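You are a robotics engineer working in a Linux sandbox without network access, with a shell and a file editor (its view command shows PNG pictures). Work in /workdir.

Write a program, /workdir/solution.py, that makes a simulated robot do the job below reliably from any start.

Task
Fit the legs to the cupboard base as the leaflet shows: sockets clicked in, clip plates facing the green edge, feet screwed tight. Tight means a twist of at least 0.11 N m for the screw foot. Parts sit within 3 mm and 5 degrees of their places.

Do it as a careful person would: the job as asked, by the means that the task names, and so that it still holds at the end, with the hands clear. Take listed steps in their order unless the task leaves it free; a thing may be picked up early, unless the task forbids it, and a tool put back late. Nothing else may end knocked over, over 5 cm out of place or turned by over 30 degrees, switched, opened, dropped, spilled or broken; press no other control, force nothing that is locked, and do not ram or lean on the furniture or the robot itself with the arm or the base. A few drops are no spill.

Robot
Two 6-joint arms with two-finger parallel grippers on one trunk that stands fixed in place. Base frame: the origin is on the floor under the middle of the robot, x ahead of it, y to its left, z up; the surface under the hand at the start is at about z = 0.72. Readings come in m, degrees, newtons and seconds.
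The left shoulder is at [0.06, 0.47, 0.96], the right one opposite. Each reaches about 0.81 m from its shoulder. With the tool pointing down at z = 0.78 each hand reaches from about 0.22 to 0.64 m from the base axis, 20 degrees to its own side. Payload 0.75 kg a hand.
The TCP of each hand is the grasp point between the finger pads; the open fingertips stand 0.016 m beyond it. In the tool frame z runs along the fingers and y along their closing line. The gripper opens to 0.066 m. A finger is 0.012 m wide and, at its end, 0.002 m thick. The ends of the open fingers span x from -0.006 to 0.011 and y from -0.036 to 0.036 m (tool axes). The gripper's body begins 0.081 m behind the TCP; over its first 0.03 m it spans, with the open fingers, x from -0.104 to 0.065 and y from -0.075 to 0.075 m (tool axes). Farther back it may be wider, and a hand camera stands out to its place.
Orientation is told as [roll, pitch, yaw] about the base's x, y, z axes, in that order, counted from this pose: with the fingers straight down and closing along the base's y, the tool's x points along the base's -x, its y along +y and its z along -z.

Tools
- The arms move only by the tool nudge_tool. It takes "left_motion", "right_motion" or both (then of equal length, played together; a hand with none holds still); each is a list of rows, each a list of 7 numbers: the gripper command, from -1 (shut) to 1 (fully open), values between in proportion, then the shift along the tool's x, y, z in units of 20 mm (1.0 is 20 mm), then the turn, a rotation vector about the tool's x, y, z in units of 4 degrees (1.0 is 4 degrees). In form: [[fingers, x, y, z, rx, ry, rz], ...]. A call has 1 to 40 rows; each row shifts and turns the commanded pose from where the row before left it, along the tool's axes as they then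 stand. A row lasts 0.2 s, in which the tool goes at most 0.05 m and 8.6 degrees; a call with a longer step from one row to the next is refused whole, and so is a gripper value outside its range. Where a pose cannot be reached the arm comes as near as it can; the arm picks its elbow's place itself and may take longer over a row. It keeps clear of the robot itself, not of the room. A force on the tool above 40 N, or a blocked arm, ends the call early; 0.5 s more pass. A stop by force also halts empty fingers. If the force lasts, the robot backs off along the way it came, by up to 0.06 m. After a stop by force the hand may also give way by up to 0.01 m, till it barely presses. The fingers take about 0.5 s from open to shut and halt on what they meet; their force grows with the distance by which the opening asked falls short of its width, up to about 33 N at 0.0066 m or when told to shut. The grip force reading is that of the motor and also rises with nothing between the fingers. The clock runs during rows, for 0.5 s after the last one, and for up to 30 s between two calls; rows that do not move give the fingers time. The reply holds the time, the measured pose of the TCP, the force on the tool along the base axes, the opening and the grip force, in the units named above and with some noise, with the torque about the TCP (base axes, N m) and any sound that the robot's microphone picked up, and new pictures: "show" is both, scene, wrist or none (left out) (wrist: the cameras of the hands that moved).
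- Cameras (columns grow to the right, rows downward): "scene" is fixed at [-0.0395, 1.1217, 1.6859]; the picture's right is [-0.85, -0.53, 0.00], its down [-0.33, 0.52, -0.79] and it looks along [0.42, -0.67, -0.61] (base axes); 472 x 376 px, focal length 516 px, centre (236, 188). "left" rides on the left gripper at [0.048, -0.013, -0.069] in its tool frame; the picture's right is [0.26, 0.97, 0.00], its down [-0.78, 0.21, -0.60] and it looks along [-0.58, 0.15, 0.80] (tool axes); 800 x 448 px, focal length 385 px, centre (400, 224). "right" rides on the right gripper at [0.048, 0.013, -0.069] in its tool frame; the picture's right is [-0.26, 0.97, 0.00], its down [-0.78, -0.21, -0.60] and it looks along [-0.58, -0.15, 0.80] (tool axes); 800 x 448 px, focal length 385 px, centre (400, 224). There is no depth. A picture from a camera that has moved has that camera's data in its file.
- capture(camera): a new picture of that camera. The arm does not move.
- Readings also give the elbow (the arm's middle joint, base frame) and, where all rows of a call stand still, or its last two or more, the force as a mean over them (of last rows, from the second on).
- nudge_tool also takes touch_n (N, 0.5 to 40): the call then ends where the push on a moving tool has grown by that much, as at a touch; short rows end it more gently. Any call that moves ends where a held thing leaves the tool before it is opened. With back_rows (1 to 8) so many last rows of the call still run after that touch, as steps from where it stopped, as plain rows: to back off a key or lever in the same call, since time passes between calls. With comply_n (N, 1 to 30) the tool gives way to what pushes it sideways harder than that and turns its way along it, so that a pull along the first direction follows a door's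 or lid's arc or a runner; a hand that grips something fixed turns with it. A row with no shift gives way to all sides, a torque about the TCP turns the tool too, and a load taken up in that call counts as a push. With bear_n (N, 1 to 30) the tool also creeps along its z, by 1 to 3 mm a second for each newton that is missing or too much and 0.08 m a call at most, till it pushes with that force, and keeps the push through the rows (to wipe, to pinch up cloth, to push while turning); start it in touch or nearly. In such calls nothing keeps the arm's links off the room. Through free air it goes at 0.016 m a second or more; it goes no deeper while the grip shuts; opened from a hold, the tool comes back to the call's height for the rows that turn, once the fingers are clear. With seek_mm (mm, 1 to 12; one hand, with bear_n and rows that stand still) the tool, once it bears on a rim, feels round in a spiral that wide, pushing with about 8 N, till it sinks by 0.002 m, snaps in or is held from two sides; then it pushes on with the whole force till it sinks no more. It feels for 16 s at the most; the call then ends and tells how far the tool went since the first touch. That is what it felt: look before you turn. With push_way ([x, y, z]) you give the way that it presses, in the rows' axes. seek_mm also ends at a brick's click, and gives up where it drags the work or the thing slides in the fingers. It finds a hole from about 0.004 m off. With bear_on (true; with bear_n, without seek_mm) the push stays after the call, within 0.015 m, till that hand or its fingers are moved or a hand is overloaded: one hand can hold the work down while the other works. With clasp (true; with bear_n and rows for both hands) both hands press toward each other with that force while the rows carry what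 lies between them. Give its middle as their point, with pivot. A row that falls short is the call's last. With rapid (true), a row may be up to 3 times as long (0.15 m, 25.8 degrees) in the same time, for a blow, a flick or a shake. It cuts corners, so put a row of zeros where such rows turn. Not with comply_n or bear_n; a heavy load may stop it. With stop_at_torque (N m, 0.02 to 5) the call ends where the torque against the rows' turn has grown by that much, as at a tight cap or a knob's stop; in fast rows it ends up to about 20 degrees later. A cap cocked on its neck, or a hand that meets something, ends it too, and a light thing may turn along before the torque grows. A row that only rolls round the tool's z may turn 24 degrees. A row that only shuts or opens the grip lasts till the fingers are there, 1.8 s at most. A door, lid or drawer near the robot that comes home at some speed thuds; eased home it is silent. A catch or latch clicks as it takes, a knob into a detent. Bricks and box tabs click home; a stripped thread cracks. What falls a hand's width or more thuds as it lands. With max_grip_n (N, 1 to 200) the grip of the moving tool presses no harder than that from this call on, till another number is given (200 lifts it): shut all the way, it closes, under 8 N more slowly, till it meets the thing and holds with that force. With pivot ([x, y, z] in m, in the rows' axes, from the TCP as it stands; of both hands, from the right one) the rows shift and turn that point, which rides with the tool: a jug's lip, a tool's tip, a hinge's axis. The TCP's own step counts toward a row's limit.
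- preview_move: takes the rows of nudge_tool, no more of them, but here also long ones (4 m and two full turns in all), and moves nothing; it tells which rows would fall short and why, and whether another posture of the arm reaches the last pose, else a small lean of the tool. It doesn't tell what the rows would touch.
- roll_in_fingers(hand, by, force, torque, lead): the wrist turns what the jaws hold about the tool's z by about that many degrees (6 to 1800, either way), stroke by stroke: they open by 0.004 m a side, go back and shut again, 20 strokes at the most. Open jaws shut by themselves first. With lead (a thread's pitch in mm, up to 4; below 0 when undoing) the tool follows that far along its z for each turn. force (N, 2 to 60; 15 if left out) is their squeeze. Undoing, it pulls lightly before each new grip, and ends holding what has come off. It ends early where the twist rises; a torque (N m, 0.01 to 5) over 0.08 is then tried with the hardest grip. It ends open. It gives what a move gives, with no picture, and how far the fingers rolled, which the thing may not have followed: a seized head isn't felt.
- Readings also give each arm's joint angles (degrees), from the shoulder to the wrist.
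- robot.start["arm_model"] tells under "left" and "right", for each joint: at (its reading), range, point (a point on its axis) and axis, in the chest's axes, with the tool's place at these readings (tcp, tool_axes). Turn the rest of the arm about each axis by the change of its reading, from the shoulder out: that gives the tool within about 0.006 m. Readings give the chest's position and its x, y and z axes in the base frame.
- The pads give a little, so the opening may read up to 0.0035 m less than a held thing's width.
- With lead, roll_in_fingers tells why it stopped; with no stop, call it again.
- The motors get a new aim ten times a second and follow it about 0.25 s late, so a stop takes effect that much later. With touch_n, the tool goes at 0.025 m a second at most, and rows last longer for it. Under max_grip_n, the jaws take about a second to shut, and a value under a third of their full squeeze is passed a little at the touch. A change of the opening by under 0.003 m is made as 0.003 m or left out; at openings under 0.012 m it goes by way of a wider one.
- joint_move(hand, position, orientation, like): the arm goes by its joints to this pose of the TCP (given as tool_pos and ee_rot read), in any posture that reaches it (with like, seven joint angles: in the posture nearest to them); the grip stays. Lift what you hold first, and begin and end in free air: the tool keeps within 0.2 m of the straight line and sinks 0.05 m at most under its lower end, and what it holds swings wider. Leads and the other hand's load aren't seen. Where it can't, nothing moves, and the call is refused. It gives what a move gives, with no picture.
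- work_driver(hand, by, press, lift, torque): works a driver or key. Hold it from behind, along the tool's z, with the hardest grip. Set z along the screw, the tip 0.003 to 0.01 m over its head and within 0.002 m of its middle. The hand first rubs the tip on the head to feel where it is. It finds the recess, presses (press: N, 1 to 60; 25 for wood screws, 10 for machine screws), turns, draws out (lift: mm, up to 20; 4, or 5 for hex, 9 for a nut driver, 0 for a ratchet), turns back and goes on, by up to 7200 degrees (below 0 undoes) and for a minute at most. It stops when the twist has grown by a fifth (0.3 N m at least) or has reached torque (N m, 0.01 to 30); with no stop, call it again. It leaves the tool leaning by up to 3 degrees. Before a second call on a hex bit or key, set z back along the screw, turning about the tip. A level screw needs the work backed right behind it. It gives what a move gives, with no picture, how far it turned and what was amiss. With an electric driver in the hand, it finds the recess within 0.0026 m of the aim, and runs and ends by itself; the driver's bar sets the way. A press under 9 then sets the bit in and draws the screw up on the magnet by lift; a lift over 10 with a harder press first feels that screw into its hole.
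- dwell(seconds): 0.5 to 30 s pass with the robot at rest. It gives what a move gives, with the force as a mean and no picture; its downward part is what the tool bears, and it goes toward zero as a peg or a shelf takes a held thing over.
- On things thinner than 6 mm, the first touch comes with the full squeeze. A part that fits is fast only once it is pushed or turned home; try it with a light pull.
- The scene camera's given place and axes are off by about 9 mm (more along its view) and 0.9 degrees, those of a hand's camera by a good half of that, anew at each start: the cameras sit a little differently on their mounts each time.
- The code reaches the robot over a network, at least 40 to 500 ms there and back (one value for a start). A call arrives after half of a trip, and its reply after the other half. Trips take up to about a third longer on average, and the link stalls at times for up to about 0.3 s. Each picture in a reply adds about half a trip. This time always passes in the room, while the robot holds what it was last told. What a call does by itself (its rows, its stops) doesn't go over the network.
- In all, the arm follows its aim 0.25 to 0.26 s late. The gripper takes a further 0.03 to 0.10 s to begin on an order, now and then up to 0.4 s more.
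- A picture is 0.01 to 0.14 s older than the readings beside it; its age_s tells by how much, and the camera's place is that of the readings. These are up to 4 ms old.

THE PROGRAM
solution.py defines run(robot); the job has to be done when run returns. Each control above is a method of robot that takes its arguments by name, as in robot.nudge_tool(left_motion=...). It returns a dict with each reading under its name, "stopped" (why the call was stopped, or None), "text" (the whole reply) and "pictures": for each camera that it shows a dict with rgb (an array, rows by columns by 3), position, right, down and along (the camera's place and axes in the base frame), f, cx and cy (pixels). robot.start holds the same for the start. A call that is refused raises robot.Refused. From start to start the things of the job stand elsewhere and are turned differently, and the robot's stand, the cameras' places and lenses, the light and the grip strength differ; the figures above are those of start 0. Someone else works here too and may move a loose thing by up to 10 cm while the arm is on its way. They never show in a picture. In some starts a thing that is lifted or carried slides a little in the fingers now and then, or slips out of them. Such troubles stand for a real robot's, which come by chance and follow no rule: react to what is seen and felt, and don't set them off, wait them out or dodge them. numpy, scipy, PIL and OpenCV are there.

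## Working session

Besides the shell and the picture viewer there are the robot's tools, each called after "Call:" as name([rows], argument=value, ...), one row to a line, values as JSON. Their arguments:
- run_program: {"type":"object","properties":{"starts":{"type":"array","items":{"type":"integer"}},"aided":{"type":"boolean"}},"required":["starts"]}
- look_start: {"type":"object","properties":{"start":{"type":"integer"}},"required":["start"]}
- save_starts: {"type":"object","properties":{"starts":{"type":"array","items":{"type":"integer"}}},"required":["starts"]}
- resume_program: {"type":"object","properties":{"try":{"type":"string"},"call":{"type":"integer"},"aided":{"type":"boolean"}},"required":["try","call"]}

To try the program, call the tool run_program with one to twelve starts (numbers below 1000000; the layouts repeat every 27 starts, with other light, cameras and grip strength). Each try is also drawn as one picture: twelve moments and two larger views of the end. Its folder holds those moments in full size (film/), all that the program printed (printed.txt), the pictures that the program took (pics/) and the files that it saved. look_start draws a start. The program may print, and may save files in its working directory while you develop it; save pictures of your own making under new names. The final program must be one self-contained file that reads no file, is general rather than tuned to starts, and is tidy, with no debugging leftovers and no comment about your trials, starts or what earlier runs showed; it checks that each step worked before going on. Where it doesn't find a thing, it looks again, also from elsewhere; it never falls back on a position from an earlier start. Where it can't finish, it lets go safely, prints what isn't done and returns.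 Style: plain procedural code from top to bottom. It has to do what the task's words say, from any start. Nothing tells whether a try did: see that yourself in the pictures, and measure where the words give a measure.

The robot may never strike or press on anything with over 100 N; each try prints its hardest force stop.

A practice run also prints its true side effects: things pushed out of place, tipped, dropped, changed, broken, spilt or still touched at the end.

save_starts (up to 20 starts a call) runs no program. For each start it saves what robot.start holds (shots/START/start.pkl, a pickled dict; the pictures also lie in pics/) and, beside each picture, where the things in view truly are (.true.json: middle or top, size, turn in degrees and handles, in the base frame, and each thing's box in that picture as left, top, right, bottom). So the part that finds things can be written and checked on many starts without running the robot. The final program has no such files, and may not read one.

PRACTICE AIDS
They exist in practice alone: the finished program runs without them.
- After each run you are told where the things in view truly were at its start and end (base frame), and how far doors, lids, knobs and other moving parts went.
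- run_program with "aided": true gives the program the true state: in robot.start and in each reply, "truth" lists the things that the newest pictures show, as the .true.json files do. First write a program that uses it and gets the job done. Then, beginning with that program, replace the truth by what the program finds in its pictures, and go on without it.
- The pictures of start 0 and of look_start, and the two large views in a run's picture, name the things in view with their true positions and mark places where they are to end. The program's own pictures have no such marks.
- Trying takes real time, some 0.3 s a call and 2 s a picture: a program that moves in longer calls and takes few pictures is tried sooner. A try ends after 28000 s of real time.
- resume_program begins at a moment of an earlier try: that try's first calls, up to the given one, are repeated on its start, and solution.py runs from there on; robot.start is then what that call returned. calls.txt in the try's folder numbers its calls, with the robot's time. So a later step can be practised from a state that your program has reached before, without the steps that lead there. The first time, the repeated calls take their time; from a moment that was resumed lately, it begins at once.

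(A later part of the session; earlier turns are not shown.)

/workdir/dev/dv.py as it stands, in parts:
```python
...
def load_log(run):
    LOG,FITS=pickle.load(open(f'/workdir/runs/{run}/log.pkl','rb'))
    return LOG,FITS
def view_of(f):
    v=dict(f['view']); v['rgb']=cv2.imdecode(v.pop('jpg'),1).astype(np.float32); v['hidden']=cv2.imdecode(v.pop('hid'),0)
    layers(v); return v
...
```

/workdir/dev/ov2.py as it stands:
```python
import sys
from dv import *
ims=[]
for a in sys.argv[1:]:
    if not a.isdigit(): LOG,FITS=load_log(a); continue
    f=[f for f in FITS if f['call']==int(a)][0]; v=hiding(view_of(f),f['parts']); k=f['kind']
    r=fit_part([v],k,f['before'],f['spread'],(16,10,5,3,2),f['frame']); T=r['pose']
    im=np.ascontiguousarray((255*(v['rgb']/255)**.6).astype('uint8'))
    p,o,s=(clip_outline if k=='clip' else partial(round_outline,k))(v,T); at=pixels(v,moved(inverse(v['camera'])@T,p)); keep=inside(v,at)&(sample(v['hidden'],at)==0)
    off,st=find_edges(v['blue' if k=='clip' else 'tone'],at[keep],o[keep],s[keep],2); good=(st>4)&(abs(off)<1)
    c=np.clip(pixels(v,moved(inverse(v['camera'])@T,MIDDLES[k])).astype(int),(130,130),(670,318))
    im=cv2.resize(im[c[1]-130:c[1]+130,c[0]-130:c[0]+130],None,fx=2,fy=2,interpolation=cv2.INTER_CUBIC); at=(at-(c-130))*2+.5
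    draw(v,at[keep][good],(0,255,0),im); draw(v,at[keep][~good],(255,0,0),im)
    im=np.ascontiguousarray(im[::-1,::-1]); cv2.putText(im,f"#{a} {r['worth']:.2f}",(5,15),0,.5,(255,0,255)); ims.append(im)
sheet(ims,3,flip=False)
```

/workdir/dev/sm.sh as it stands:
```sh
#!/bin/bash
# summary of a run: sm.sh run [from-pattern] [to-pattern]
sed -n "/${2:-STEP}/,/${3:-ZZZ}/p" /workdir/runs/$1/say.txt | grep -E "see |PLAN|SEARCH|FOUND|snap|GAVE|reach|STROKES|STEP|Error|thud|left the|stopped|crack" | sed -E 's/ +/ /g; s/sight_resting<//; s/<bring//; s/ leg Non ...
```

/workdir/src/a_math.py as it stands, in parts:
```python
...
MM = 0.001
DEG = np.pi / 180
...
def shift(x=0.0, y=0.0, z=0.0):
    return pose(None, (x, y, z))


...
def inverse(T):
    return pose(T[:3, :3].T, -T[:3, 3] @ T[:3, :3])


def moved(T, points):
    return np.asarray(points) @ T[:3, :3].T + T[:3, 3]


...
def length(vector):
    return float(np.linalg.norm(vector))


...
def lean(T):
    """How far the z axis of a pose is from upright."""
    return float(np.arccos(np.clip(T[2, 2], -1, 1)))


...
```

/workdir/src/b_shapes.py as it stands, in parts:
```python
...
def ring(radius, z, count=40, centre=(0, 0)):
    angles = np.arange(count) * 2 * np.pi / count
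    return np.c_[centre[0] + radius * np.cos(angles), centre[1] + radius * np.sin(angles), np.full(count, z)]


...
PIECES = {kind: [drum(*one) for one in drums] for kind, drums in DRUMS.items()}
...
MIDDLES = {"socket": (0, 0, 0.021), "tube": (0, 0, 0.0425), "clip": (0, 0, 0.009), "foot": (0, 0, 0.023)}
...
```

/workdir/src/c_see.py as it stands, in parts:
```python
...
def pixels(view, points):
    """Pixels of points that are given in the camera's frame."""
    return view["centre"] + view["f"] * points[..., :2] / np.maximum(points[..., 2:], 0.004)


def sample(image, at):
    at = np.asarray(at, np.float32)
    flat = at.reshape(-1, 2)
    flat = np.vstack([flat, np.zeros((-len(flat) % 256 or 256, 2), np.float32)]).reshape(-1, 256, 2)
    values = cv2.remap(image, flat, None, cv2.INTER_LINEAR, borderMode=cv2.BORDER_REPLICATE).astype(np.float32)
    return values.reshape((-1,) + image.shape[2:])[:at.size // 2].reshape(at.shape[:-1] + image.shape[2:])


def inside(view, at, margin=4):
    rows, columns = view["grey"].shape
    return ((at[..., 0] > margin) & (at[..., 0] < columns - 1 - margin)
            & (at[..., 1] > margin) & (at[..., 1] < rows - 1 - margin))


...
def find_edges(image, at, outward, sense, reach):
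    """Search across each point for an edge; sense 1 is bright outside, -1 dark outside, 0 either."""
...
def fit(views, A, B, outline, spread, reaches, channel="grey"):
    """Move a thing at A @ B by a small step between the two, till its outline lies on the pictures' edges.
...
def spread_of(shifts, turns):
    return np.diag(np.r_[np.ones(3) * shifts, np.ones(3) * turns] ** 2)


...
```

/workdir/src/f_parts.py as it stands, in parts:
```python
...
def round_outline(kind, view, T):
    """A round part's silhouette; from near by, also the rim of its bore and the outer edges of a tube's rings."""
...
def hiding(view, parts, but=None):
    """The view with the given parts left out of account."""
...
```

View /workdir/pics/m1.png

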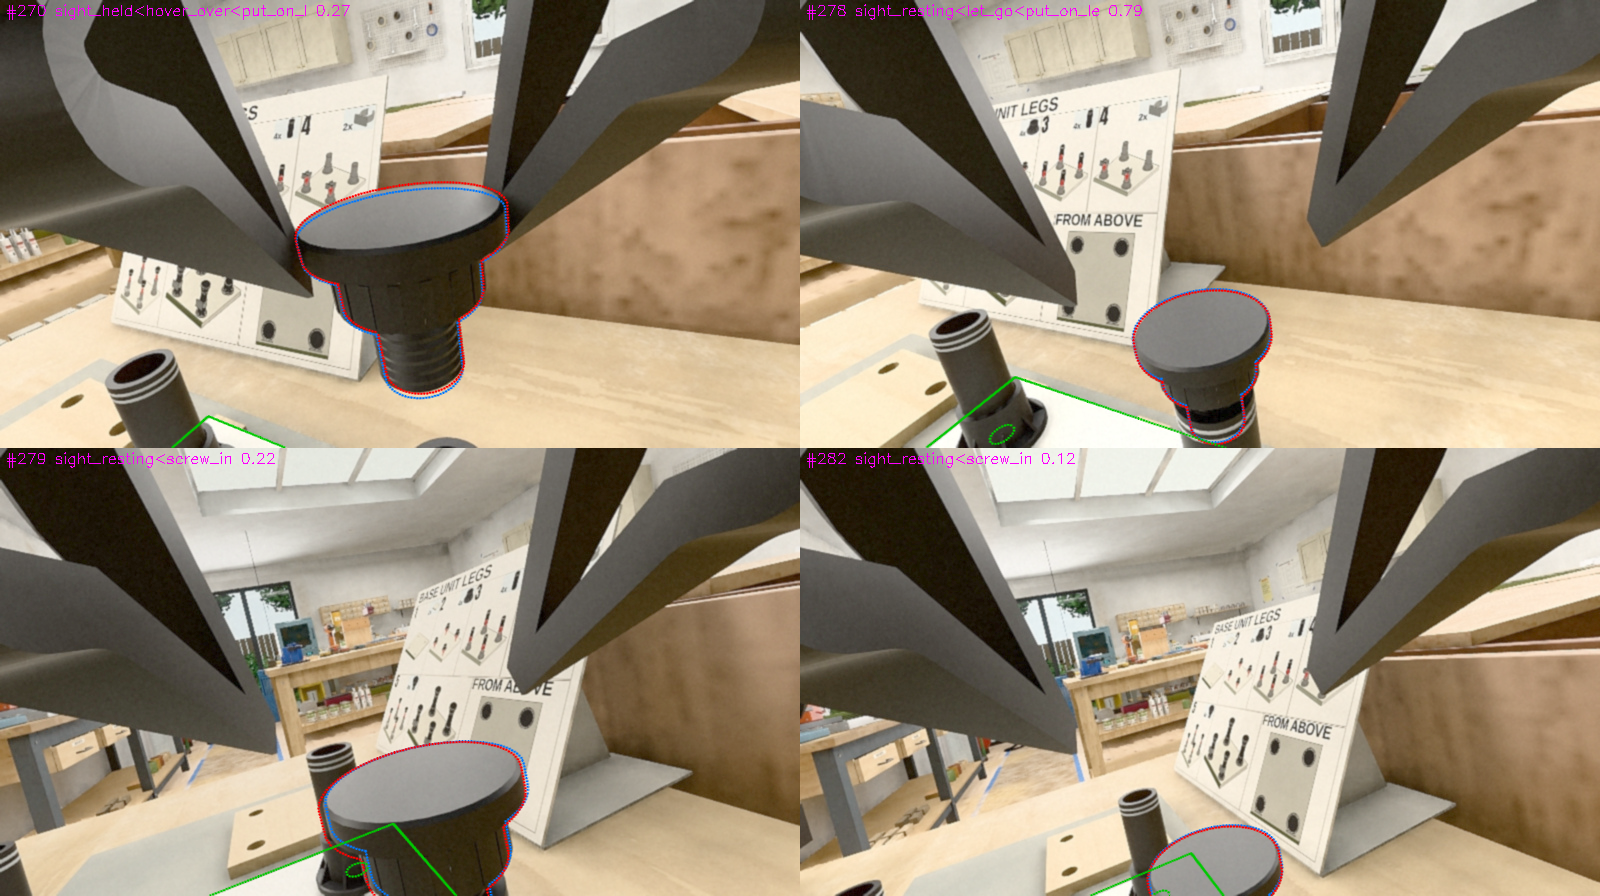

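```bash
cd /workdir && dev/sm.sh 014_start0 "STEP foot 0" ZZZ 170 | head -50; echo; dev/sm.sh 014_start3 "STEP clip 3" ZZZ 200 | head -30
```

```text
STEP foot 0
PLAN foot [ 96.6 -88.7] right cost 5.8 tilt 55 from [ 24.7 -290.3 762.8] relay None
 see take_hold foot ok worth 0.48 29/35 moved [-0.5 -3.1 1.8 -0.9 -0.3 0.6] lean 1.4 TRUE [ 25 -290 763] tilt 0 err [-0.8 -3.4 1.7]
 see sight_held<put_on_leg foot FAILED worth 0.19 116/237 moved [ 0.2 1.5 2.5 5.7 -7.3 -0.4] lean 10.2 TRUE [100 -86 915] tilt 4 err [-2.8 -1.3 2.7]
 see sight_held<put_on_leg foot FAILED worth 0.33 114/231 moved [ 5.5 5.3 -0.5 3.5 -3.9 0.1] lean 5.4 TRUE [100 -85 883] tilt 3 err [ 2.6 2. -0.7]
 see let_go<put_on_leg foot leg 0 FAILED worth 0.13 68/116 moved [ 1.2 1.4 1.5 -0.8 0.6 1. ] lean 1.0 TRUE [ 99 -86 855] tilt 2 err [-0.4 -1.6 0.5]
 see find_again<let_go foot leg 0 FAILED worth 0.46 83/126 moved [ 2.4 2.7 0.5 -1.5 1.4 1.4] lean 2.0 TRUE [ 99 -86 855] tilt 2 err [ 0.8 -0.2 -0.5]
SEARCH find_again<let_go<put_on_leg [ 97.4 -89. 854. ]
FOUND False f[ 110 -205 762]1 f[ 110 -290 762]0 f[ 26 -205 762]1
PLAN foot [ 96.6 -88.7] right cost 5.4 tilt 55 from [ 25.6 -205.2 761.9] relay None
 see take_hold foot FAILED worth 0.44 56/71 moved [ 2.3 0.1 0.5 -0.1 -1.9 3.2] lean 1.5 TRUE [ 25 -205 763] tilt 0 err [ 2.9 -0.1 -0.6]
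 see find_again<take_hold foot ok worth 0.92 97/106 moved [ 0.2 -0.1 -0.1 -0.5 -0.4 1.2] lean 0.8 TRUE [ 25 -205 763] tilt 0 err [ 0.7 -0.4 -1.2]
PLAN foot [ 96.6 -88.7] right cost 8.6 tilt 55 from [ 25.7 -205.4 761.8] relay None
 see take_hold foot FAILED worth 0.39 54/71 moved [ 2.3 0.3 0.7 0.4 -1.7 0.9] lean 1.8 TRUE [ 25 -205 763] tilt 0 err [ 3.1 -0.1 -0.5]
 see find_again<take_hold foot ok worth 0.91 97/107 moved [0. 0.2 0.2 0.1 0.1 0.5] lean 0.7 TRUE [ 25 -205 763] tilt 0 err [ 0.7 -0.2 -1. ]
PLAN foot [ 96.6 -88.7] right cost 7.1 tilt 25 from [ 110.4 -290.4 762. ] relay [-215. 0.]
 see take_hold foot ok worth 0.95 103/108 moved [ 1. 0.6 -0.8 0.4 -0.7 -0.7] lean 0.7 TRUE [ 110 -290 763] tilt 0 err [ 1.4 0.2 -1.7]
 see sight_held<set_down foot ok worth 0.57 102/180 moved [ 0.4 0.9 0.9 0.9 -0.6 0.1] lean 1.2 TRUE [-214 1 774] tilt 1 err [ 0.4 0.4 -0.4]
 see let_go<set_down foot ok worth 0.83 113/136 moved [ 0.1 -0.8 -0.4 0.8 -0.2 0.2] lean 0.8 TRUE [-215 -1 743] tilt 0 err [ 0.2 0.7 -0.4]
PLAN foot [ 96.6 -88.7] left cost -0.3 tilt 45 from [-214.8 -0.3 742.6] relay None
 see take_hold foot ok worth 0.70 96/137 moved [ 0.2 -1.2 0.6 0.2 0. -0.6] lean 1.0 TRUE [-215 -1 743] tilt 0 err [ 0.5 -0.5 0.2]
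 see sight_held<put_on_leg foot ok worth 0.49 108/178 moved [-1.7 1.4 -1.2 -0. -0.8 -0.1] lean 1.6 TRUE [ 98 -92 901] tilt 1 err [0.5 0.8 0.1]
 see sight_held<put_on_leg foot FAILED worth 0.45 117/182 moved [-3.2 2. 1.6 4.7 6.2 0.2] lean 5.0 TRUE [101 -92 901] tilt 4 err [-1.9 0.5 0.6]
 see sight_held<put_on_leg foot FAILED worth 0.42 116/180 moved [-3.3 2.1 2. 4.7 6.5 0.1] lean 5.3 TRUE [100 -93 901] tilt 5 err [-1.2 1.5 0.1]
 see sight_held<put_on_leg foot FAILED worth 0.43 110/183 moved [-3.6 2.1 2.6 4.7 7.3 0.1] lean 6.3 TRUE [102 -91 900] tilt 6 err [-1.3 1.3 1.2]
 see sight_held<put_on_leg foot ok worth 0.51 122/184 moved [-2.8 1.8 3.3 3.9 4.9 0.2] lean 4.1 TRUE [ 98 -92 900] tilt 4 err [-1.7 0.9 0.9]
 see sight_held<put_on_leg foot FAILED worth 0.36 96/193 moved [-3.6 2.1 4.2 -0.3 -1.1 0.3] lean 3.6 TRUE [102 -91 900] tilt 4 err [-3.5 1.9 3.4]
 see sight_held<put_on_leg foot FAILED worth 0.38 108/198 moved [-4. 2.5 4.8 0.8 0.5 0.4] lean 1.8 TRUE [101 -94 900] tilt 5 err [-3.7 2.5 3.2]
 see sight_held<put_on_leg foot FAILED worth 0.40 97/196 moved [-3.1 1.6 3.7 2.1 3.7 0.5] lean 2.5 TRUE [104 -90 900] tilt 5 err [-2.5 1.1 1.6]
 see sight_held<put_on_leg foot FAILED worth 0.43 116/197 moved [-3.4 1.1 4.1 0.3 3.5 0.4] lean 2.3 TRUE [100 -89 900] tilt 4 err [-3.1 1.4 -0.4]
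 see sight_held<put_on_leg foot FAILED worth 0.43 104/220 moved [-2.4 0.8 8.6 0.7 1.6 0.5] lean 0.7 TRUE [ 98 -88 900] tilt 3 err [-2.1 1.1 1.1]
 see sight_held<put_on_leg foot FAILED worth 0.42 121/223 moved [-2.6 1.1 7.7 1.5 3.1 0.7] lean 2.6 TRUE [ 97 -88 900] tilt 2 err [-3.6 1.3 -0.5]
 see sight_held<put_on_leg foot FAILED worth 0.25 113/228 moved [-2.6 1.3 8.8 3.9 5.4 0.7] lean 5.8 TRUE [ 98 -92 900] tilt 3 err [-3.1 1.5 -0.7]
 see sight_held<put_on_leg foot FAILED worth 0.38 112/227 moved [-2.7 1.4 8.9 2.9 4. 0.6] lean 4.3 TRUE [ 99 -93 900] tilt 3 err [-3.4 1.9 -1.1]
 see sight_held<put_on_leg foot FAILED worth 0.37 107/227 moved [-3.4 1.8 9. 3.9 5.8 0.6] lean 6.4 TRUE [101 -92 900] tilt 5 err [-3.3 2. -1.3]
 see sight_held<set_down foot FAILED worth 0.15 92/233 moved [ 1.2 0.4 9. 3.8 -8.8 -0.4] lean 5.8 TRUE [-104 216 783] tilt 5 err [ 1.3 1. -1. ]
 see let_go<set_down foot FAILED worth 0.34 85/175 moved [ 2.7 4.3 2.4 -2.1 -3.1 2.2] lean 2.9 TRUE [-102 219 761] tilt 0 err [4.9 2.8 2.3]
 see find_again<let_go foot ok worth 0.82 115/141 moved [-2.9 1.4 0.2 -0.5 -2.4 -0.2] lean 3.5 TRUE [-102 219 761] tilt 0 err [-0.7 0. 0.1]
PLAN foot [ 96.6 -88.7] left cost 2.7 tilt 45 from [-102.7 219. 761.1] relay None
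 see take_hold foot ok worth 0.97 156/160 moved [ 0.7 -0.1 -0.7 -0.5 -2.3 -0.7] lean 1.2 TRUE [-102 219 761] tilt 0 err [-0. -0.1 -0.6]
 see find_again<take_hold foot ok worth 0.95 132/139 moved [ 1.1 -1. -0. -0.2 -0.8 0.4] lean 0.4 TRUE [-101 218 761] tilt 0 err [ 0.1 -0.1 -0.6]
PLAN foot [ 96.6 -88.7] left cost 5.7 tilt 45 from [-100.9 217.9 760.4] relay None
 see take_hold foot ok worth 0.97 168/174 moved [ 0.1 -0.1 0.4 0.1 -0.1 -0.2] lean 0.3 TRUE [-101 218 761] tilt 0 err [ 0.2 -0.3 -0.2]
 see find_again<take_hold foot ok worth 0.91 128/141 moved [ 0.8 -1.4 -0.2 -0.3 -0.3 1. ] lean 0.2 TRUE [-101 217 761] tilt 0 err [ 0.9 -0.7 -0.4]
PLAN foot [ 96.6 -88.7] left cost 8.7 tilt 45 from [-100.1 216.3 760.6] relay None
 see take_hold foot ok worth 0.98 175/178 moved [-0.3 0.2 0.1 0.4 0.1 -0.2] lean 0.2 TRUE [-101 217 761] tilt 0 err [ 0.6 -0.4 -0.3]
 see find_again<take_hold foot ok worth 0.90 126/140 moved [-0. -0.2 -0.1 -0.4 -0. 0.6] lean 0.3 TRUE [-101 217 761] tilt 0 err [ 0.6 -0.7 -0.5]
PLAN foot [ 96.6 -88.7] right cost 9.7 tilt 35 from [ 110.2 -205.4 762.1] relay [-215. 0.]
 see take_hold foot ok worth 1.00 99/99 moved [ 1.7 0.7 -0.6 0.7 -1.5 0.7] lean 1.0 TRUE [ 110 -205 763] tilt 0 err [ 1.8 0.3 -1.5]
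 see sight_held<set_down foot FAILED worth 0.25 99/195 moved [-0.4 -1.4 1. -0.3 -0. 0.1] lean 0.3 TRUE [-216 -2 775] tilt 1 err [-0.8 0.1 0.8]

STEP clip 3
PLAN clip [-95.6 88.1] NONE
SEARCH bring None
FOUND True f[ 26 -291 761]1 f[ 112 -205 761]0 f[ 111 -291 761]1 c[-277 -99 730]1 f[ 26 -205 762]1
PLAN clip [-95.6 88.1] NONE
SEARCH bring None
FOUND True f[ 26 -291 761]1 f[ 112 -206 761]0 f[ 111 -291 761]1 c[-277 -100 729]1 f[ 25 -205 762]1
PLAN clip [-95.6 88.1] NONE
SEARCH bring None
FOUND True f[ 25 -291 762]2 f[ 111 -206 761]0 f[ 111 -291 761]1 c[-278 -99 730]1 f[ 26 -206 761]1
PLAN clip [-95.6 88.1] NONE
SEARCH bring None
FOUND True f[ 26 -290 762]1 f[ 111 -205 761]0 f[ 111 -290 761]1 c[-277 -99 730]1 f[ 26 -205 761]1
PLAN clip [-95.6 88.1] NONE
SEARCH bring None
FOUND True f[ 26 -290 762]2 f[ 112 -205 761]1 f[ 111 -290 761]1 c[-277 -99 731]1 f[ 27 -205 761]1
PLAN clip [-95.6 88.1] NONE
SEARCH bring None
FOUND True f[ 26 -291 762]2 f[ 111 -206 762]1 f[ 111 -291 761]1 c[-277 -100 730]1 f[ 26 -206 762]1
PLAN clip [-95.6 88.1] NONE
SEARCH bring None
FOUND True f[ 26 -290 762]2 f[ 111 -205 761]1 f[ 111 -290 761]1 c[-277 -100 730]1 f[ 26 -205 762]1
PLAN clip [-95.6 88.1] NONE
SEARCH bring None
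FOUND True f[ 25 -290 762]2 f[ 111 -205 761]1 f[ 111 -291 761]1 c[-277 -100 731]1 f[ 26 -205 762]1
PLAN clip [-95.6 88.1] NONE
SEARCH bring None
FOUND True f[ 26 -291 762]2 f[ 111 -206 761]1 f[ 112 -291 760]1 c[-278 -100 731]1 f[ 27 -205 761]1
PLAN clip [-95.6 88.1] NONE
SEARCH bring None
```

```bash
cd /workdir && ls runs/011_start2 runs/014_start2 | head -60; cat dev/e5.py | head -70; tail -n 60 runs/011_start2/say.txt | cut -c1-220
```

```text
runs/011_start2:
calls.txt
film
film.png
log.pkl
pics
printed.txt
say.txt
solution.py

runs/014_start2:
calls.txt
film
film.png
log.pkl
pics
printed.txt
say.txt
solution.py
state106.pkl
state129.pkl
state147.pkl
state163.pkl
state183.pkl
state201.pkl
state217.pkl
state232.pkl
state262.pkl
state33.pkl
state83.pkl
import pickle, time
np.set_printoptions(suppress=True, linewidth=250, precision=2)
def say(*a):
    with open('say.txt','a') as f: print(*a,file=f)
SURVEY_LOOKS=[((-0.14,0.27),0.33,-35,0),((0.05,0.25),0.3,-25,5),((-0.14,0.25),0.33,45,0),((0.04,0.24),0.3,40,5),((-0.17,0.05),0.33,35,0),((-0.17,0.05),0.33,-25,-8),((-0.14,-0.15),0.36,-10,20)]
def run(robot):
    job={'robot':robot,'reply':robot.start}
    for h in HANDS: job[h]=new_arm(robot.start,h)
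    yb=[t for t in robot.start['truth'] if 'panel' in t['name']][0]['centre'][1]
    truth=[]; _send=send
    def grab(job,arm,rows,**o):
        r=_send(job,arm,rows,**o)
        for t in r.get('truth') or []:
            if t['centre'] not in [u['centre'] for u in truth]: truth.append(t)
        return r
    globals()['send']=grab
    park(job,job['left']); out=[]
    for h in ('right','left'):
        arm=job[h]; t0=time.process_time(); views=find_panel(job,arm)
        say(h,len(views),'cpu %.1f'%(time.process_time()-t0),np.array([s['misfit'] for s in arm['sightings']]),arm['model'][:6]/DEG,(arm['model'][6:9]-SHOULDERS[h]+[.54,yb,0])*1e3,arm['model'][9:12]*1e3,arm['model'][12:]/DEG,'fingers' in arm)
        for p,d,turn,tilt in SURVEY_LOOKS: views+=look(job,arm,(p[0],p[1]*SIDE[h],.77),d,turn,tilt)
        park(job,arm); out+=views
    for v in out: v['raw']=np.clip(v.pop('rgb'),0,255).astype('uint8'); v.pop('grey'); v.pop('blue')
    pickle.dump(dict(views=out,truth=truth,yb=yb,left=job['left'],right=job['right']),open('survey.pkl','wb')); say('t',job['reply']['t'])
1 None r t203.8 n7 [-94.   89.9 969.2] F [0.2, 0.1, -4.5] M [0.13, -0.1, 0.01] w 0.0655 0.1   
2 None r t209.8 n26 [-283.8 -474.4  980.5] F [5.5, 0.0, 0.3] M [-0.04, -0.19, 0.02] w 0.0655 0.1   
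3 None l t214.0 n17 [-96.8  91.4 945.1] F [-8.4, 7.9, -2.4] M [-0.08, -0.03, 0.01] w 0.0658 0.1   
4 None l t215.8 n5 [-95.7  91.  902.8] F [0.4, -1.4, 2.6] M [0.12, 0.02, 0.01] w 0.0658 0.1   
5 None l t216.8 n1 [-96.9  87.1 901. ] F [-8.2, 7.4, -0.4] M [0.1, 0.04, 0.04] w 0.0658 0.0   
6 None l t217.8 n1 [-95.2  87.8 900.9] F [-5.0, 5.3, 0.2] M [-0.02, 0.03, 0.02] w 0.0658 0.0   
7 None l t220.2 n8 [-95.3  88.3 870.2] F [1.2, -1.5, 3.1] M [0.17, 0.06, -0.02] w 0.0658 0.0   
8 None l t221.3 n1 [-97.5  90.2 868.3] F [-7.4, 7.0, -0.4] M [-0.07, -0.11, 0.0] w 0.0658 0.0   
9 None l t222.3 n1 [-94.7  86.5 871.3] F [-1.2, 2.1, -1.1] M [0.04, 0.05, 0.02] w 0.0658 0.1   
10 None l t223.3 n1 [-96.2  88.3 868. ] F [8.6, -8.2, -1.1] M [0.11, 0.15, 0.03] w 0.0658 0.0   
11 None l t224.4 n1 [-95.7  88.2 872.1] F [2.2, -2.2, -3.0] M [-0.03, 0.02, -0.02] w 0.0658 0.0   
12 None l t225.4 n1 [-95.   87.4 873. ] F [6.7, -5.5, -0.9] M [0.07, 0.13, 0.02] w 0.0658 0.1   
   TRUE ('tube', array([-96.,  88., 804.]), 103.0, 0) ('socket', array([-96.,  88., 767.]), -109.0, 0) ('foot', array([-96.,  88., 854.]), -59.0, 0)
13 None l t227.9 n7 [-95.1  86.8 874.2] F [2.2, -2.2, -1.5] M [-0.05, -0.06, -0.03] w 0.0658 0.0   
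15 F0 l t233.0 n13 [-96.7  87.4 874.2] F [6.6, -6.5, -0.1] M [0.22, 0.35, 0.07] w 0.0465 32.9   
   TRUE ('tube', array([-96.,  87., 804.]), -76.0, 1) ('socket', array([-96.,  88., 767.]), -109.0, 0) ('foot', array([-97.,  87., 855.]), 122.0, 1)
21 F0 l t245.1 n13 [-94.9  88.1 871.1] F [-4.6, 4.7, 1.8] M [0.01, -0.07, 0.0] w 0.0453 32.9   
   TRUE ('tube', array([-96.,  88., 804.]), 105.0, 0) ('socket', array([-96.,  88., 767.]), -109.0, 0) ('foot', array([-95.,  88., 854.]), -58.0, 0)
28 F4 l t258.6 n13 [-95.   87.9 866.6] F [3.2, -2.8, 10.0] M [-0.09, -0.12, 0.06] w 0.0444 32.9   
   TRUE ('tube', array([-96.,  88., 803.]), 101.0, 1) ('socket', array([-96.,  88., 767.]), -109.0, 0) ('foot', array([-96.,  88., 853.]), 122.0, 1)
37 F4 l t275.1 n13 [-95.3  86.8 869. ] F [0.8, -1.4, 7.3] M [0.03, 0.08, 0.06] w 0.0455 32.7   
   TRUE ('tube', array([-96.,  87., 803.]), 95.0, 0) ('socket', array([-96.,  88., 767.]), -109.0, 0) ('foot', array([-95.,  87., 851.]), -57.0, 0)
45 F8 l t290.1 n13 [-94.3  87.3 866.9] F [3.3, -4.5, 15.6] M [0.07, 0.03, 0.06] w 0.0453 33.0   
   TRUE ('tube', array([-95.,  88., 803.]), 90.0, 1) ('socket', array([-96.,  88., 767.]), -109.0, 0) ('foot', array([-94.,  88., 850.]), 123.0, 2)
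52 F8 l t305.1 n13 [-94.7  88.3 868.6] F [3.1, -2.4, 13.2] M [0.07, -0.1, 0.04] w 0.0465 32.5   
   TRUE ('tube', array([-96.,  88., 803.]), 87.0, 1) ('socket', array([-96.,  88., 767.]), -110.0, 0) ('foot', array([-95.,  89., 848.]), -57.0, 1)
59 F15 l t320.4 n13 [-93.9  88.8 868.7] F [0.9, 0.6, 16.0] M [-0.34, -0.45, 0.04] w 0.0467 32.6   
   TRUE ('tube', array([-96.,  89., 803.]), 84.0, 2) ('socket', array([-96.,  88., 767.]), -110.0, 0) ('foot', array([-95.,  89., 847.]), 123.0, 2)
66 F15 l t336.4 n13 [-95.6  88.5 867.8] F [-3.5, 3.8, 17.7] M [-0.28, -0.34, 0.05] w 0.0471 33.3   
   TRUE ('tube', array([-96.,  89., 803.]), 81.0, 1) ('socket', array([-96.,  88., 767.]), -110.0, 0) ('foot', array([-96.,  89., 845.]), -56.0, 1)
73 F22 l t352.1 n13 [-95.1  89.3 869.6] F [2.0, -2.1, 29.7] M [-0.12, -0.14, 0.2] w 0.0478 33.2   
   TRUE ('tube', array([-96.,  88., 803.]), -70.0, 1) ('socket', array([-96.,  88., 767.]), -110.0, 0) ('foot', array([-96.,  89., 845.]), 125.0, 1)
79 F22 l t367.6 n13 [-95.7  88.3 869.3] F [-3.1, 1.4, 30.0] M [-0.11, -0.19, 0.11] w 0.0478 31.8   
   TRUE ('tube', array([-96.,  89., 803.]), 110.0, 1) ('socket', array([-96.,  88., 767.]), -111.0, 0) ('foot', array([-96.,  89., 845.]), -54.0, 1)
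85 F22 l t383.1 n13 [-95.8  88.4 869.2] F [-1.0, -0.2, 33.0] M [0.05, 0.06, 0.23] w 0.0478 33.2   
   TRUE ('tube', array([-96.,  88., 803.]), -68.0, 1) ('socket', array([-96.,  88., 767.]), -112.0, 0) ('foot', array([-96.,  88., 845.]), 128.0, 1)
91 F22 l t398.7 n13 [-95.5  88.8 868.7] F [-2.3, 1.1, 31.1] M [-0.12, -0.06, 0.17] w 0.0478 32.7   
   TRUE ('tube', array([-96.,  88., 803.]), 114.0, 1) ('socket', array([-96.,  88., 767.]), -113.0, 0) ('foot', array([-96.,  89., 845.]), -51.0, 1)
```

```bash
cd /workdir && tail -n 48 runs/011_start2/solution.py | cut -c1-260; cat runs/011_start2/printed.txt | tail -5; head -5 runs/014_start2/calls.txt; sed -n '260,266p' runs/014_start2/calls.txt | cut -c1-200
```

```text
            for az,tilt,d,c in ((0,5,.27,(-.03,0)),(35,20,.22,(0,0)),(-30,12,.24,(-.02,0)),(10,35,.24,(0.03,0)),(-15,20,.17,(-.03,0)),(0,-5,.28,(-.1,0)),(20,30,.13,(-.03,0))):
                R=aimed(azim(arm,[0,0,0])+az*DEG*(1 if h=='left' else -1),tilt*DEG); C=R@arm['mount']
                T=shift(*(np.r_[c,PANEL_Z]-C[:3,2]*(d+.08)-C[:3,3]))@R; q=joints_for(arm['model'],T)
                if (q<JOINT_LOW).any() or (q>JOINT_HIGH).any(): say('skip',q/DEG); continue
                follow(job,arm,[q],rest=2,show='wrist'); views.append(view_from(job,arm))
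                job['all']+=[t for t in true_things(job) if all(length(t[1]-u[1])>.005 for u in job['all'])]
            t0=time.process_time(); ok=calibrate(arm,views)
            say(h,ok,'cpu %.1f'%(time.process_time()-t0),np.array([s['misfit'] for s in arm['sightings']]),arm['model'][:6]/DEG,(arm['model']-arm['guess'])[6:12]*1e3,arm['model'][12:]/DEG,'fingers' in arm)
        park(job,arm)
    job['loud']=True
    return job
def finish():
    pickle.dump(LOG,open('log.pkl','wb'))
def resumed(robot,name,yb):
    job={'robot':robot,'reply':robot.start,'yb':yb,'loud':True}; L=pickle.load(open(f'/workdir/runs/{name}/log.pkl','rb'))
    for h in HANDS:
        l=[l for l in L if l['hand']==h][-1]; q=read_joints(robot.start,h)
        job[h]={"hand":h,"q":q,"aim":q.copy(),"play":np.zeros((6,2)),"play_doubt":np.tile(np.diag([0.5, 0.15])**2,(6,1,1)),"grip":1.0,"opening":.066,"mount":l['mount'],"model":l['model'],"sightings":[],"held":None}
        job[h]['aim']=q-resting_error(job[h],q,np.zeros(6))
    return job
def still(job,arm,n=1,**o): return send(job,arm,[[arm['grip'],0,0,0,0,0,0]]*n,**o)
def down(arm): return (tool_of(arm)[:3,:3].T@[0,0,-1.]).tolist()
def tells(job,near):
    say('   TRUE',*[(t[0],(t[1]*1e3).round(),t[2],t[3]) for t in true_things(job) if length(t[1][:2]-near[:2])<.04])
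_follow=follow
def follow(job,arm,path,**o):
    q0=arm['q'].copy(); r=_follow(job,arm,path,**o)
    if job.get('loud',True) and job.get('joints',True): say('      q',(arm['q']/DEG).round(1),'move',(arm['q']-q0)/DEG,'miss',(arm['q']-path[-1])/DEG,'dq',(arm['q']-arm['aim'])/DEG)
    return r
def run(robot):
    job=resumed(robot,'008_start2',.01); L,Rr=job['left'],job['right']; base=HOLES[3]; job['joints']=False
    try:
        follow(job,Rr,straight(Rr,shift(z=.06)@tool_of(Rr))); park(job,Rr)
        p=base+[0,0,.114]; T=shift(*p)@aimed(azim(L,p),0)
        go(job,L,shift(z=.07)@T); follow(job,L,straight(L,shift(z=.03)@T),stride=.01); settle(job,L,shift(z=.03)@T,within=1.*MM,tries=3)
        follow(job,L,straight(L,T),stride=.005); settle(job,L,T,within=.7*MM,tries=4); still(job,L,show='wrist'); tells(job,base)
        def roll(a,**o):
            aim=L['aim'].copy(); aim[5]+=a*DEG; aims=[L['aim']+(aim-L['aim'])*s for s in np.linspace(0,1,2+int(abs(a)/15))]
            send(job,L,rows_for(aims,[L['grip']]*len(aims)),**o); L['aim']=aim
        roll(-90)
        for F in (0,0,4,4,8,8,15,15,22,22,22,22):
            job['tag']='F%d'%F; job['loud']=False
            set_fingers(job,L,0); a0=L['aim'].copy()
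            if F: aim_at(job,L,L['q']-resting_error(L,L['q'],np.array([0,1,0,0,0,0]))+push_offsets(L,[0,0,0],F)); L['aim'][5]=L['aim'][5]
            job['loud']=True; roll(180,show='wrist'); tells(job,base); job['loud']=False
            aim_at(job,L,L['q']-resting_error(L,L['q'],np.zeros(6))); set_fingers(job,L,.066); roll(-180)
            T=shift(*p)@aimed(azim(L,p),0)@turn_z(-90*DEG); settle(job,L,T,within=1*MM,tries=3)
    finally: finish()
1 3.1 s nudge_tool
2 5.7 s nudge_tool
3 8.0 s nudge_tool
4 10.3 s nudge_tool
5 13.8 s nudge_tool
260 537.3 s nudge_tool
261 538.5 s nudge_tool
262 541.1 s nudge_tool
263 546.8 s nudge_tool
264 551.2 s nudge_tool
265 553.6 s nudge_tool
266 555.0 s nudge_tool
```

```bash
cd /workdir/dev && python - <<'E'
from dv import *
for run in ('014_start0','014_start2'):
    LOG,FITS=load_log(run)
    print(run,[(f['call'],f['tag'][:14],round(f['worth'],2)) for f in FITS if f['kind']=='foot'][:60])
E
```

```text
014_start0 [(254, 'sight_resting<', np.float64(0.48)), (261, 'sight_held<hov', np.float64(0.19)), (266, 'sight_held<put', np.float64(0.33)), (275, 'sight_resting<', np.float64(0.13)), (320, 'sight_resting<', np.float64(0.44)), (323, 'sight_resting<', np.float64(0.39)), (326, 'sight_resting<', np.float64(0.95)), (331, 'sight_held<hov', np.float64(0.57)), (338, 'sight_resting<', np.float64(0.83)), (340, 'sight_resting<', np.float64(0.7)), (346, 'sight_held<hov', np.float64(0.49)), (353, 'sight_held<put', np.float64(0.45)), (360, 'sight_held<put', np.float64(0.42)), (367, 'sight_held<put', np.float64(0.43)), (374, 'sight_held<put', np.float64(0.51)), (381, 'sight_held<put', np.float64(0.36)), (388, 'sight_held<put', np.float64(0.38)), (395, 'sight_held<put', np.float64(0.4)), (402, 'sight_held<put', np.float64(0.43)), (409, 'sight_held<put',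 np.float64(0.43)), (416, 'sight_held<put', np.float64(0.42)), (423, 'sight_held<put', np.float64(0.25)), (430, 'sight_held<put', np.float64(0.38)), (437, 'sight_held<put', np.float64(0.37)), (438, 'sight_held<hov', np.float64(0.15)), (445, 'sight_resting<', np.float64(0.34)), (448, 'sight_resting<', np.float64(0.98)), (456, 'sight_resting<', np.float64(0.97)), (464, 'sight_resting<', np.float64(0.98)), (473, 'sight_resting<', np.float64(1.0)), (478, 'sight_held<hov', np.float64(0.25)), (483, 'sight_resting<', np.float64(0.72)), (485, 'sight_resting<', np.float64(0.57)), (535, 'sight_resting<', np.float64(0.98)), (543, 'sight_resting<', np.float64(0.95))]
014_start2 [(264, 'sight_resting<', np.float64(0.93)), (270, 'sight_held<hov', np.float64(0.27)), (278, 'sight_resting<', np.float64(0.79)), (279, 'sight_resting<', np.float64(0.22)), (282, 'sight_resting<', np.float64(0.12)), (285, 'sight_resting<', np.float64(0.23)), (288, 'sight_resting<', np.float64(-0.12)), (291, 'sight_resting<', np.float64(0.2)), (294, 'sight_resting<', np.float64(-0.2)), (297, 'sight_resting<', np.float64(0.19)), (300, 'sight_resting<', np.float64(-0.03)), (303, 'sight_resting<', np.float64(0.18)), (306, 'sight_resting<', np.float64(0.0)), (309, 'sight_resting<', np.float64(0.16)), (312, 'sight_resting<', np.float64(0.07)), (315, 'sight_resting<', np.float64(0.19)), (318, 'sight_resting<', np.float64(0.18)), (321, 'sight_resting<', np.float64(0.19)), (324, 'sight_resting<', np.float64(0.0)), (327, 'sight_resting<', np.float64(0.17)), (330, 'sight_resting<', np.float64(-0.03)), (333, 'sight_resting<', np.float64(0.19)), (336, 'sight_resting<', np.float64(-0.05)), (339, 'sight_resting<', np.float64(0.2)), (342, 'sight_resting<', np.float64(0.15))]
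```

```bash
cd /workdir/dev && sed -i 's/c=np.clip(pixels/HW=int(__import__("os").environ.get("HW",130)); c=np.clip(pixels/; s/(130,130),(670,318)/(HW,HW),(800-HW,448-HW)/; s/c\[1\]-130:c\[1\]+130,c\[0\]-130:c\[0\]+130/c[1]-HW:c[1]+HW,c[0]-HW:c[0]+HW/; s/(c-130)/(c-HW)/' ov2.py && HW=150 python ov2.py 014_start2 270 014_start0 331 346 261 478 275
```

```text
(no output)
```

View /workdir/pics/m1.png

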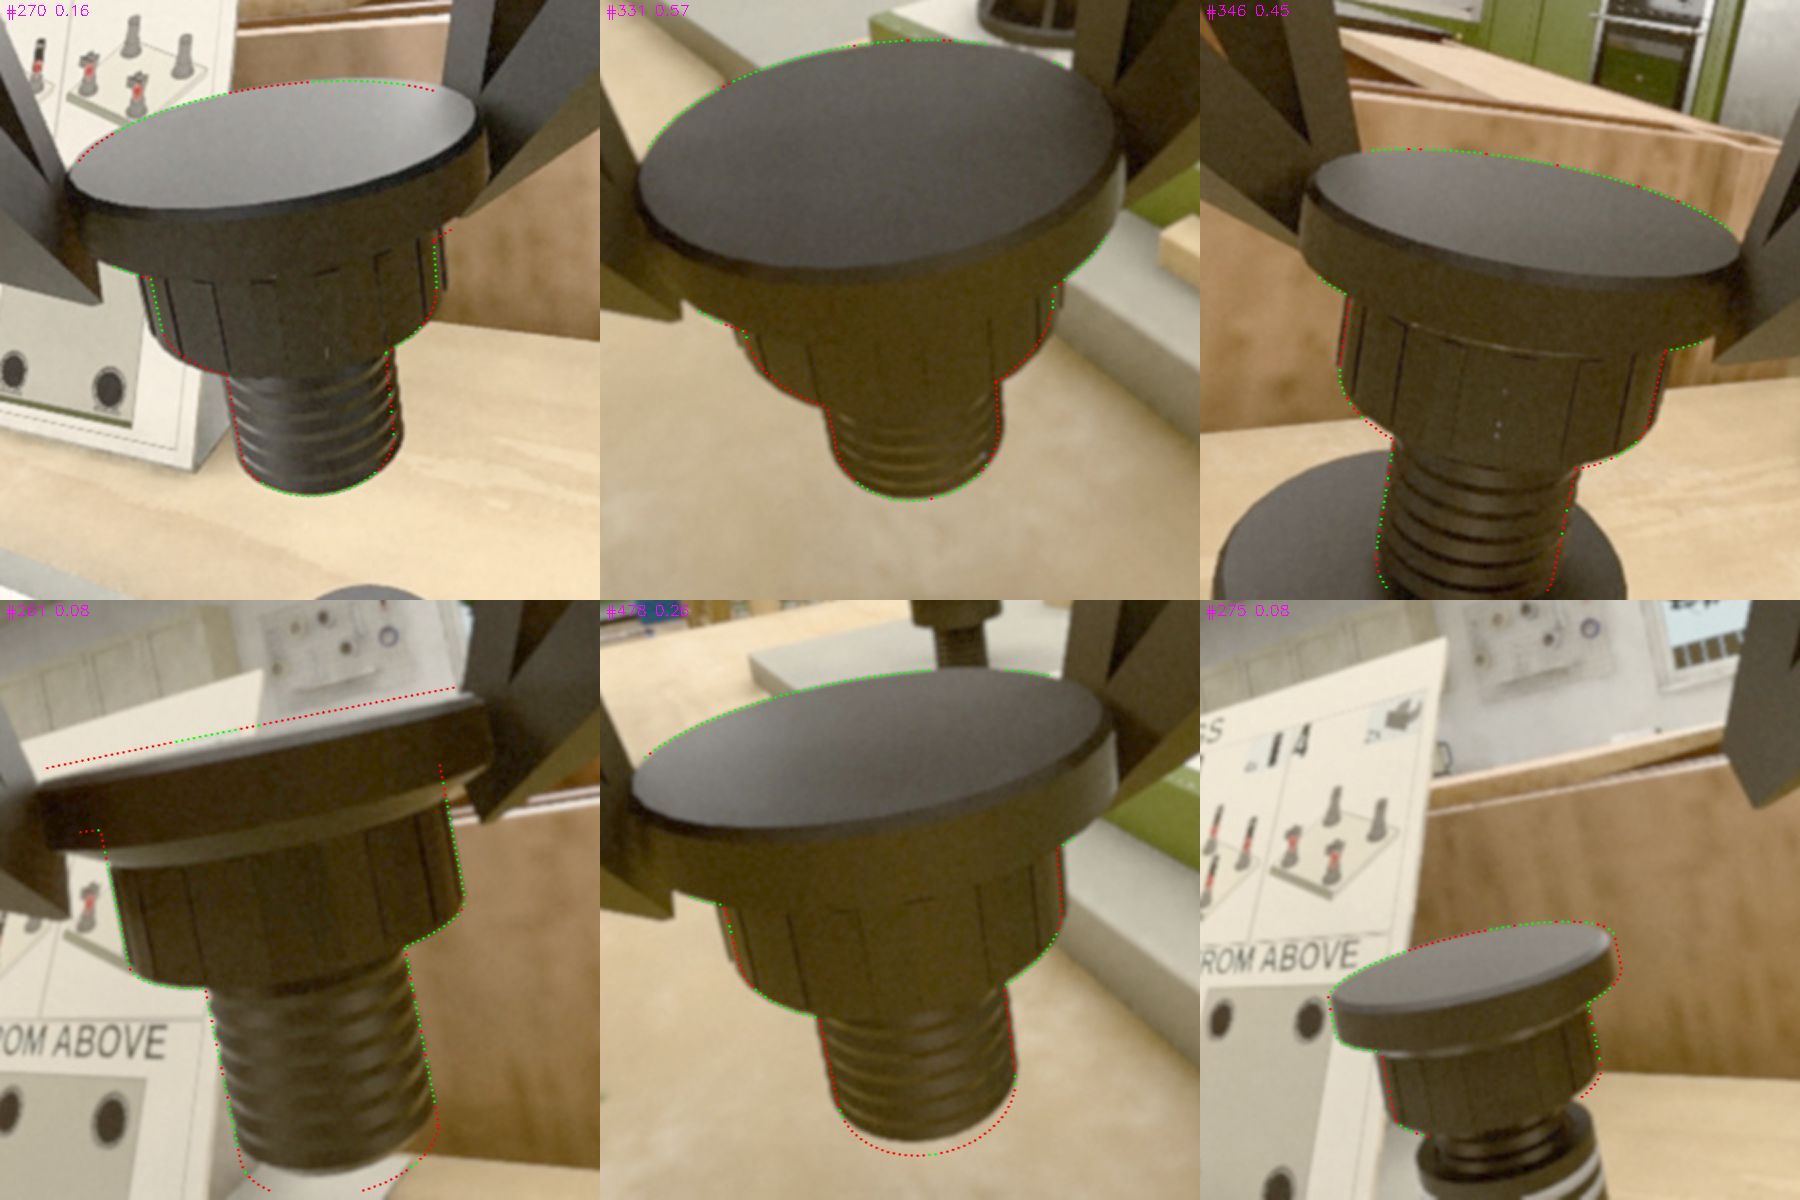

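```bash
cd /workdir/dev && cat > t40.py <<'E'
from dv import *
F=[]
for run,calls in (('014_start0',(254,261,266,275,326,331,338,340,346,438,445,448,473,478,483)),('014_start2',(264,270,278,279))):
    LOG,FITS=load_log(run); F+=[f for f in FITS if f['call'] in calls and f['kind']=='foot']
V=[hiding(view_of(f),f['parts']) for f in F]
def lathe(*prof): return np.vstack([ring(r*MM,z*MM) for r,z in prof])
def shape(p):
    r1,c1,r2,z2,c2,z3,z4,c4=p
    return [lathe((r1-c1,0),(r1,c1),(r1,z2)),lathe((r2-c2,z2),(r2,z2+c2),(r2,z3)),lathe((r2,z3),(25,z4),(25,46-c4),(25-c4,46))]
P=[f['after'] for f in F]
def cost(p,upd=False,reach=(3,2)):
    PIECES['foot']=shape(p); tot=0; sh=[]
    for i,(f,v) in enumerate(zip(F,V)):
        fr=shift(*moved(P[i],MIDDLES['foot']))
        r=fit([v],fr,inverse(fr)@P[i],partial(round_outline,'foot'),spread_of(5*MM,5*DEG),reach,'tone'); T=r['pose']
        if upd: P[i]=T
        pts,o,s=round_outline('foot',v,T); at=pixels(v,moved(inverse(v['camera'])@T,pts)); k=inside(v,at)&(sample(v['hidden'],at)==0)
        off,st=find_edges(v['tone'],at[k],o[k],s[k],3); off[st<=4]=3; tot+=np.minimum(off**2,4).mean(); sh.append(r['share'])
    return tot/len(F),np.round(sh,2)
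p=np.array([11.5,.5,19,24,.3,36.5,39,1.])
print(cost(p,True,(16,10,5,3,2)))
for step in (.8,.5,.3,.2,.1):
    best=cost(p,True,(6,3,2))[0]
    for i in range(len(p)):
        for s in (1,-1):
            while True:
                q=p.copy(); q[i]+=s*step
                if q.min()<0: break
                c=cost(q)[0]
                if c<best: best,p=c,q
                else: break
    print(step,p,best)
print(cost(p,True))
for f,T in zip(F,P):
    c=moved(T,(0,0,.023)); t=min([t for t in f['truth'] if t[0]=='foot'],key=lambda t:length(t[1]-c)); print(f['call'],((c-t[1])*1e3).round(1),round(lean(T)/DEG,1),t[3])
E
time python t40.py
```

```text
(np.float64(0.7500660982422556), array([0.84, 0.54, 0.44, 0.67, 0.95, 0.66, 0.96, 0.93, 0.77, 0.64, 0.7 , 0.98, 1.  , 0.7 , 0.95, 0.94, 0.54, 0.94, 0.86]))
0.8 [11.5  2.1 19.  24.   0.3 37.3 39.   1. ] 0.5722543638663563
0.5 [11.5  2.1 19.  24.   0.3 37.8 39.   1. ] 0.5252365347007945
0.3 [11.5  2.4 19.  24.   0.3 37.8 39.   1. ] 0.5294110713346482
0.2 [11.5  2.4 19.2 24.2  0.3 38.  39.2  1. ] 0.4639792127388601
0.1 [11.6  2.4 19.2 24.3  0.2 38.1 39.1  1. ] 0.41894622676446147
(np.float64(0.41894622676446147), array([0.88, 0.81, 0.83, 0.76, 0.96, 0.87, 0.96, 0.96, 0.82, 0.7 , 0.62, 0.99, 1.  , 0.94, 0.97, 0.96, 0.9 , 0.95, 0.97]))
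254 [-1.4 -2.7  1.1] 2.4 0
261 [ 1.1  1.3 -0.3] 3.4 4
266 [ 1.5  1.  -0.9] 2.1 3
275 [ 1.4  0.6 -0.2] 1.4 2
326 [ 1.4  0.2 -1.3] 0.1 0
331 [-0.  -0.5  0.3] 1.3 1
338 [-0.   0.2  0.5] 0.7 0
340 [0.3 0.2 0.1] 0.1 0
346 [1.  0.3 0.1] 0.6 1
438 [-0.  -0.6 -0.4] 4.5 5
445 [ 0.4 -0.4  1.3] 4.1 0
448 [ 0.4 -0.2  0.1] 0.0 0
473 [ 1.6  0.2 -1. ] 0.2 0
478 [-0.8  0.3  0.9] 1.7 1
483 [0.1 0.6 0.2] 0.3 0
264 [ 0.3  0.2 -2.6] 0.2 0
270 [-0.1 -1.2 -0.3] 0.6 0
278 [ 1.5  0.1 -0.9] 0.3 0
279 [ 0.4  0.5 -1. ] 0.4 0
real	0m6.375s
user	0m6.457s
sys	0m0.110s
```

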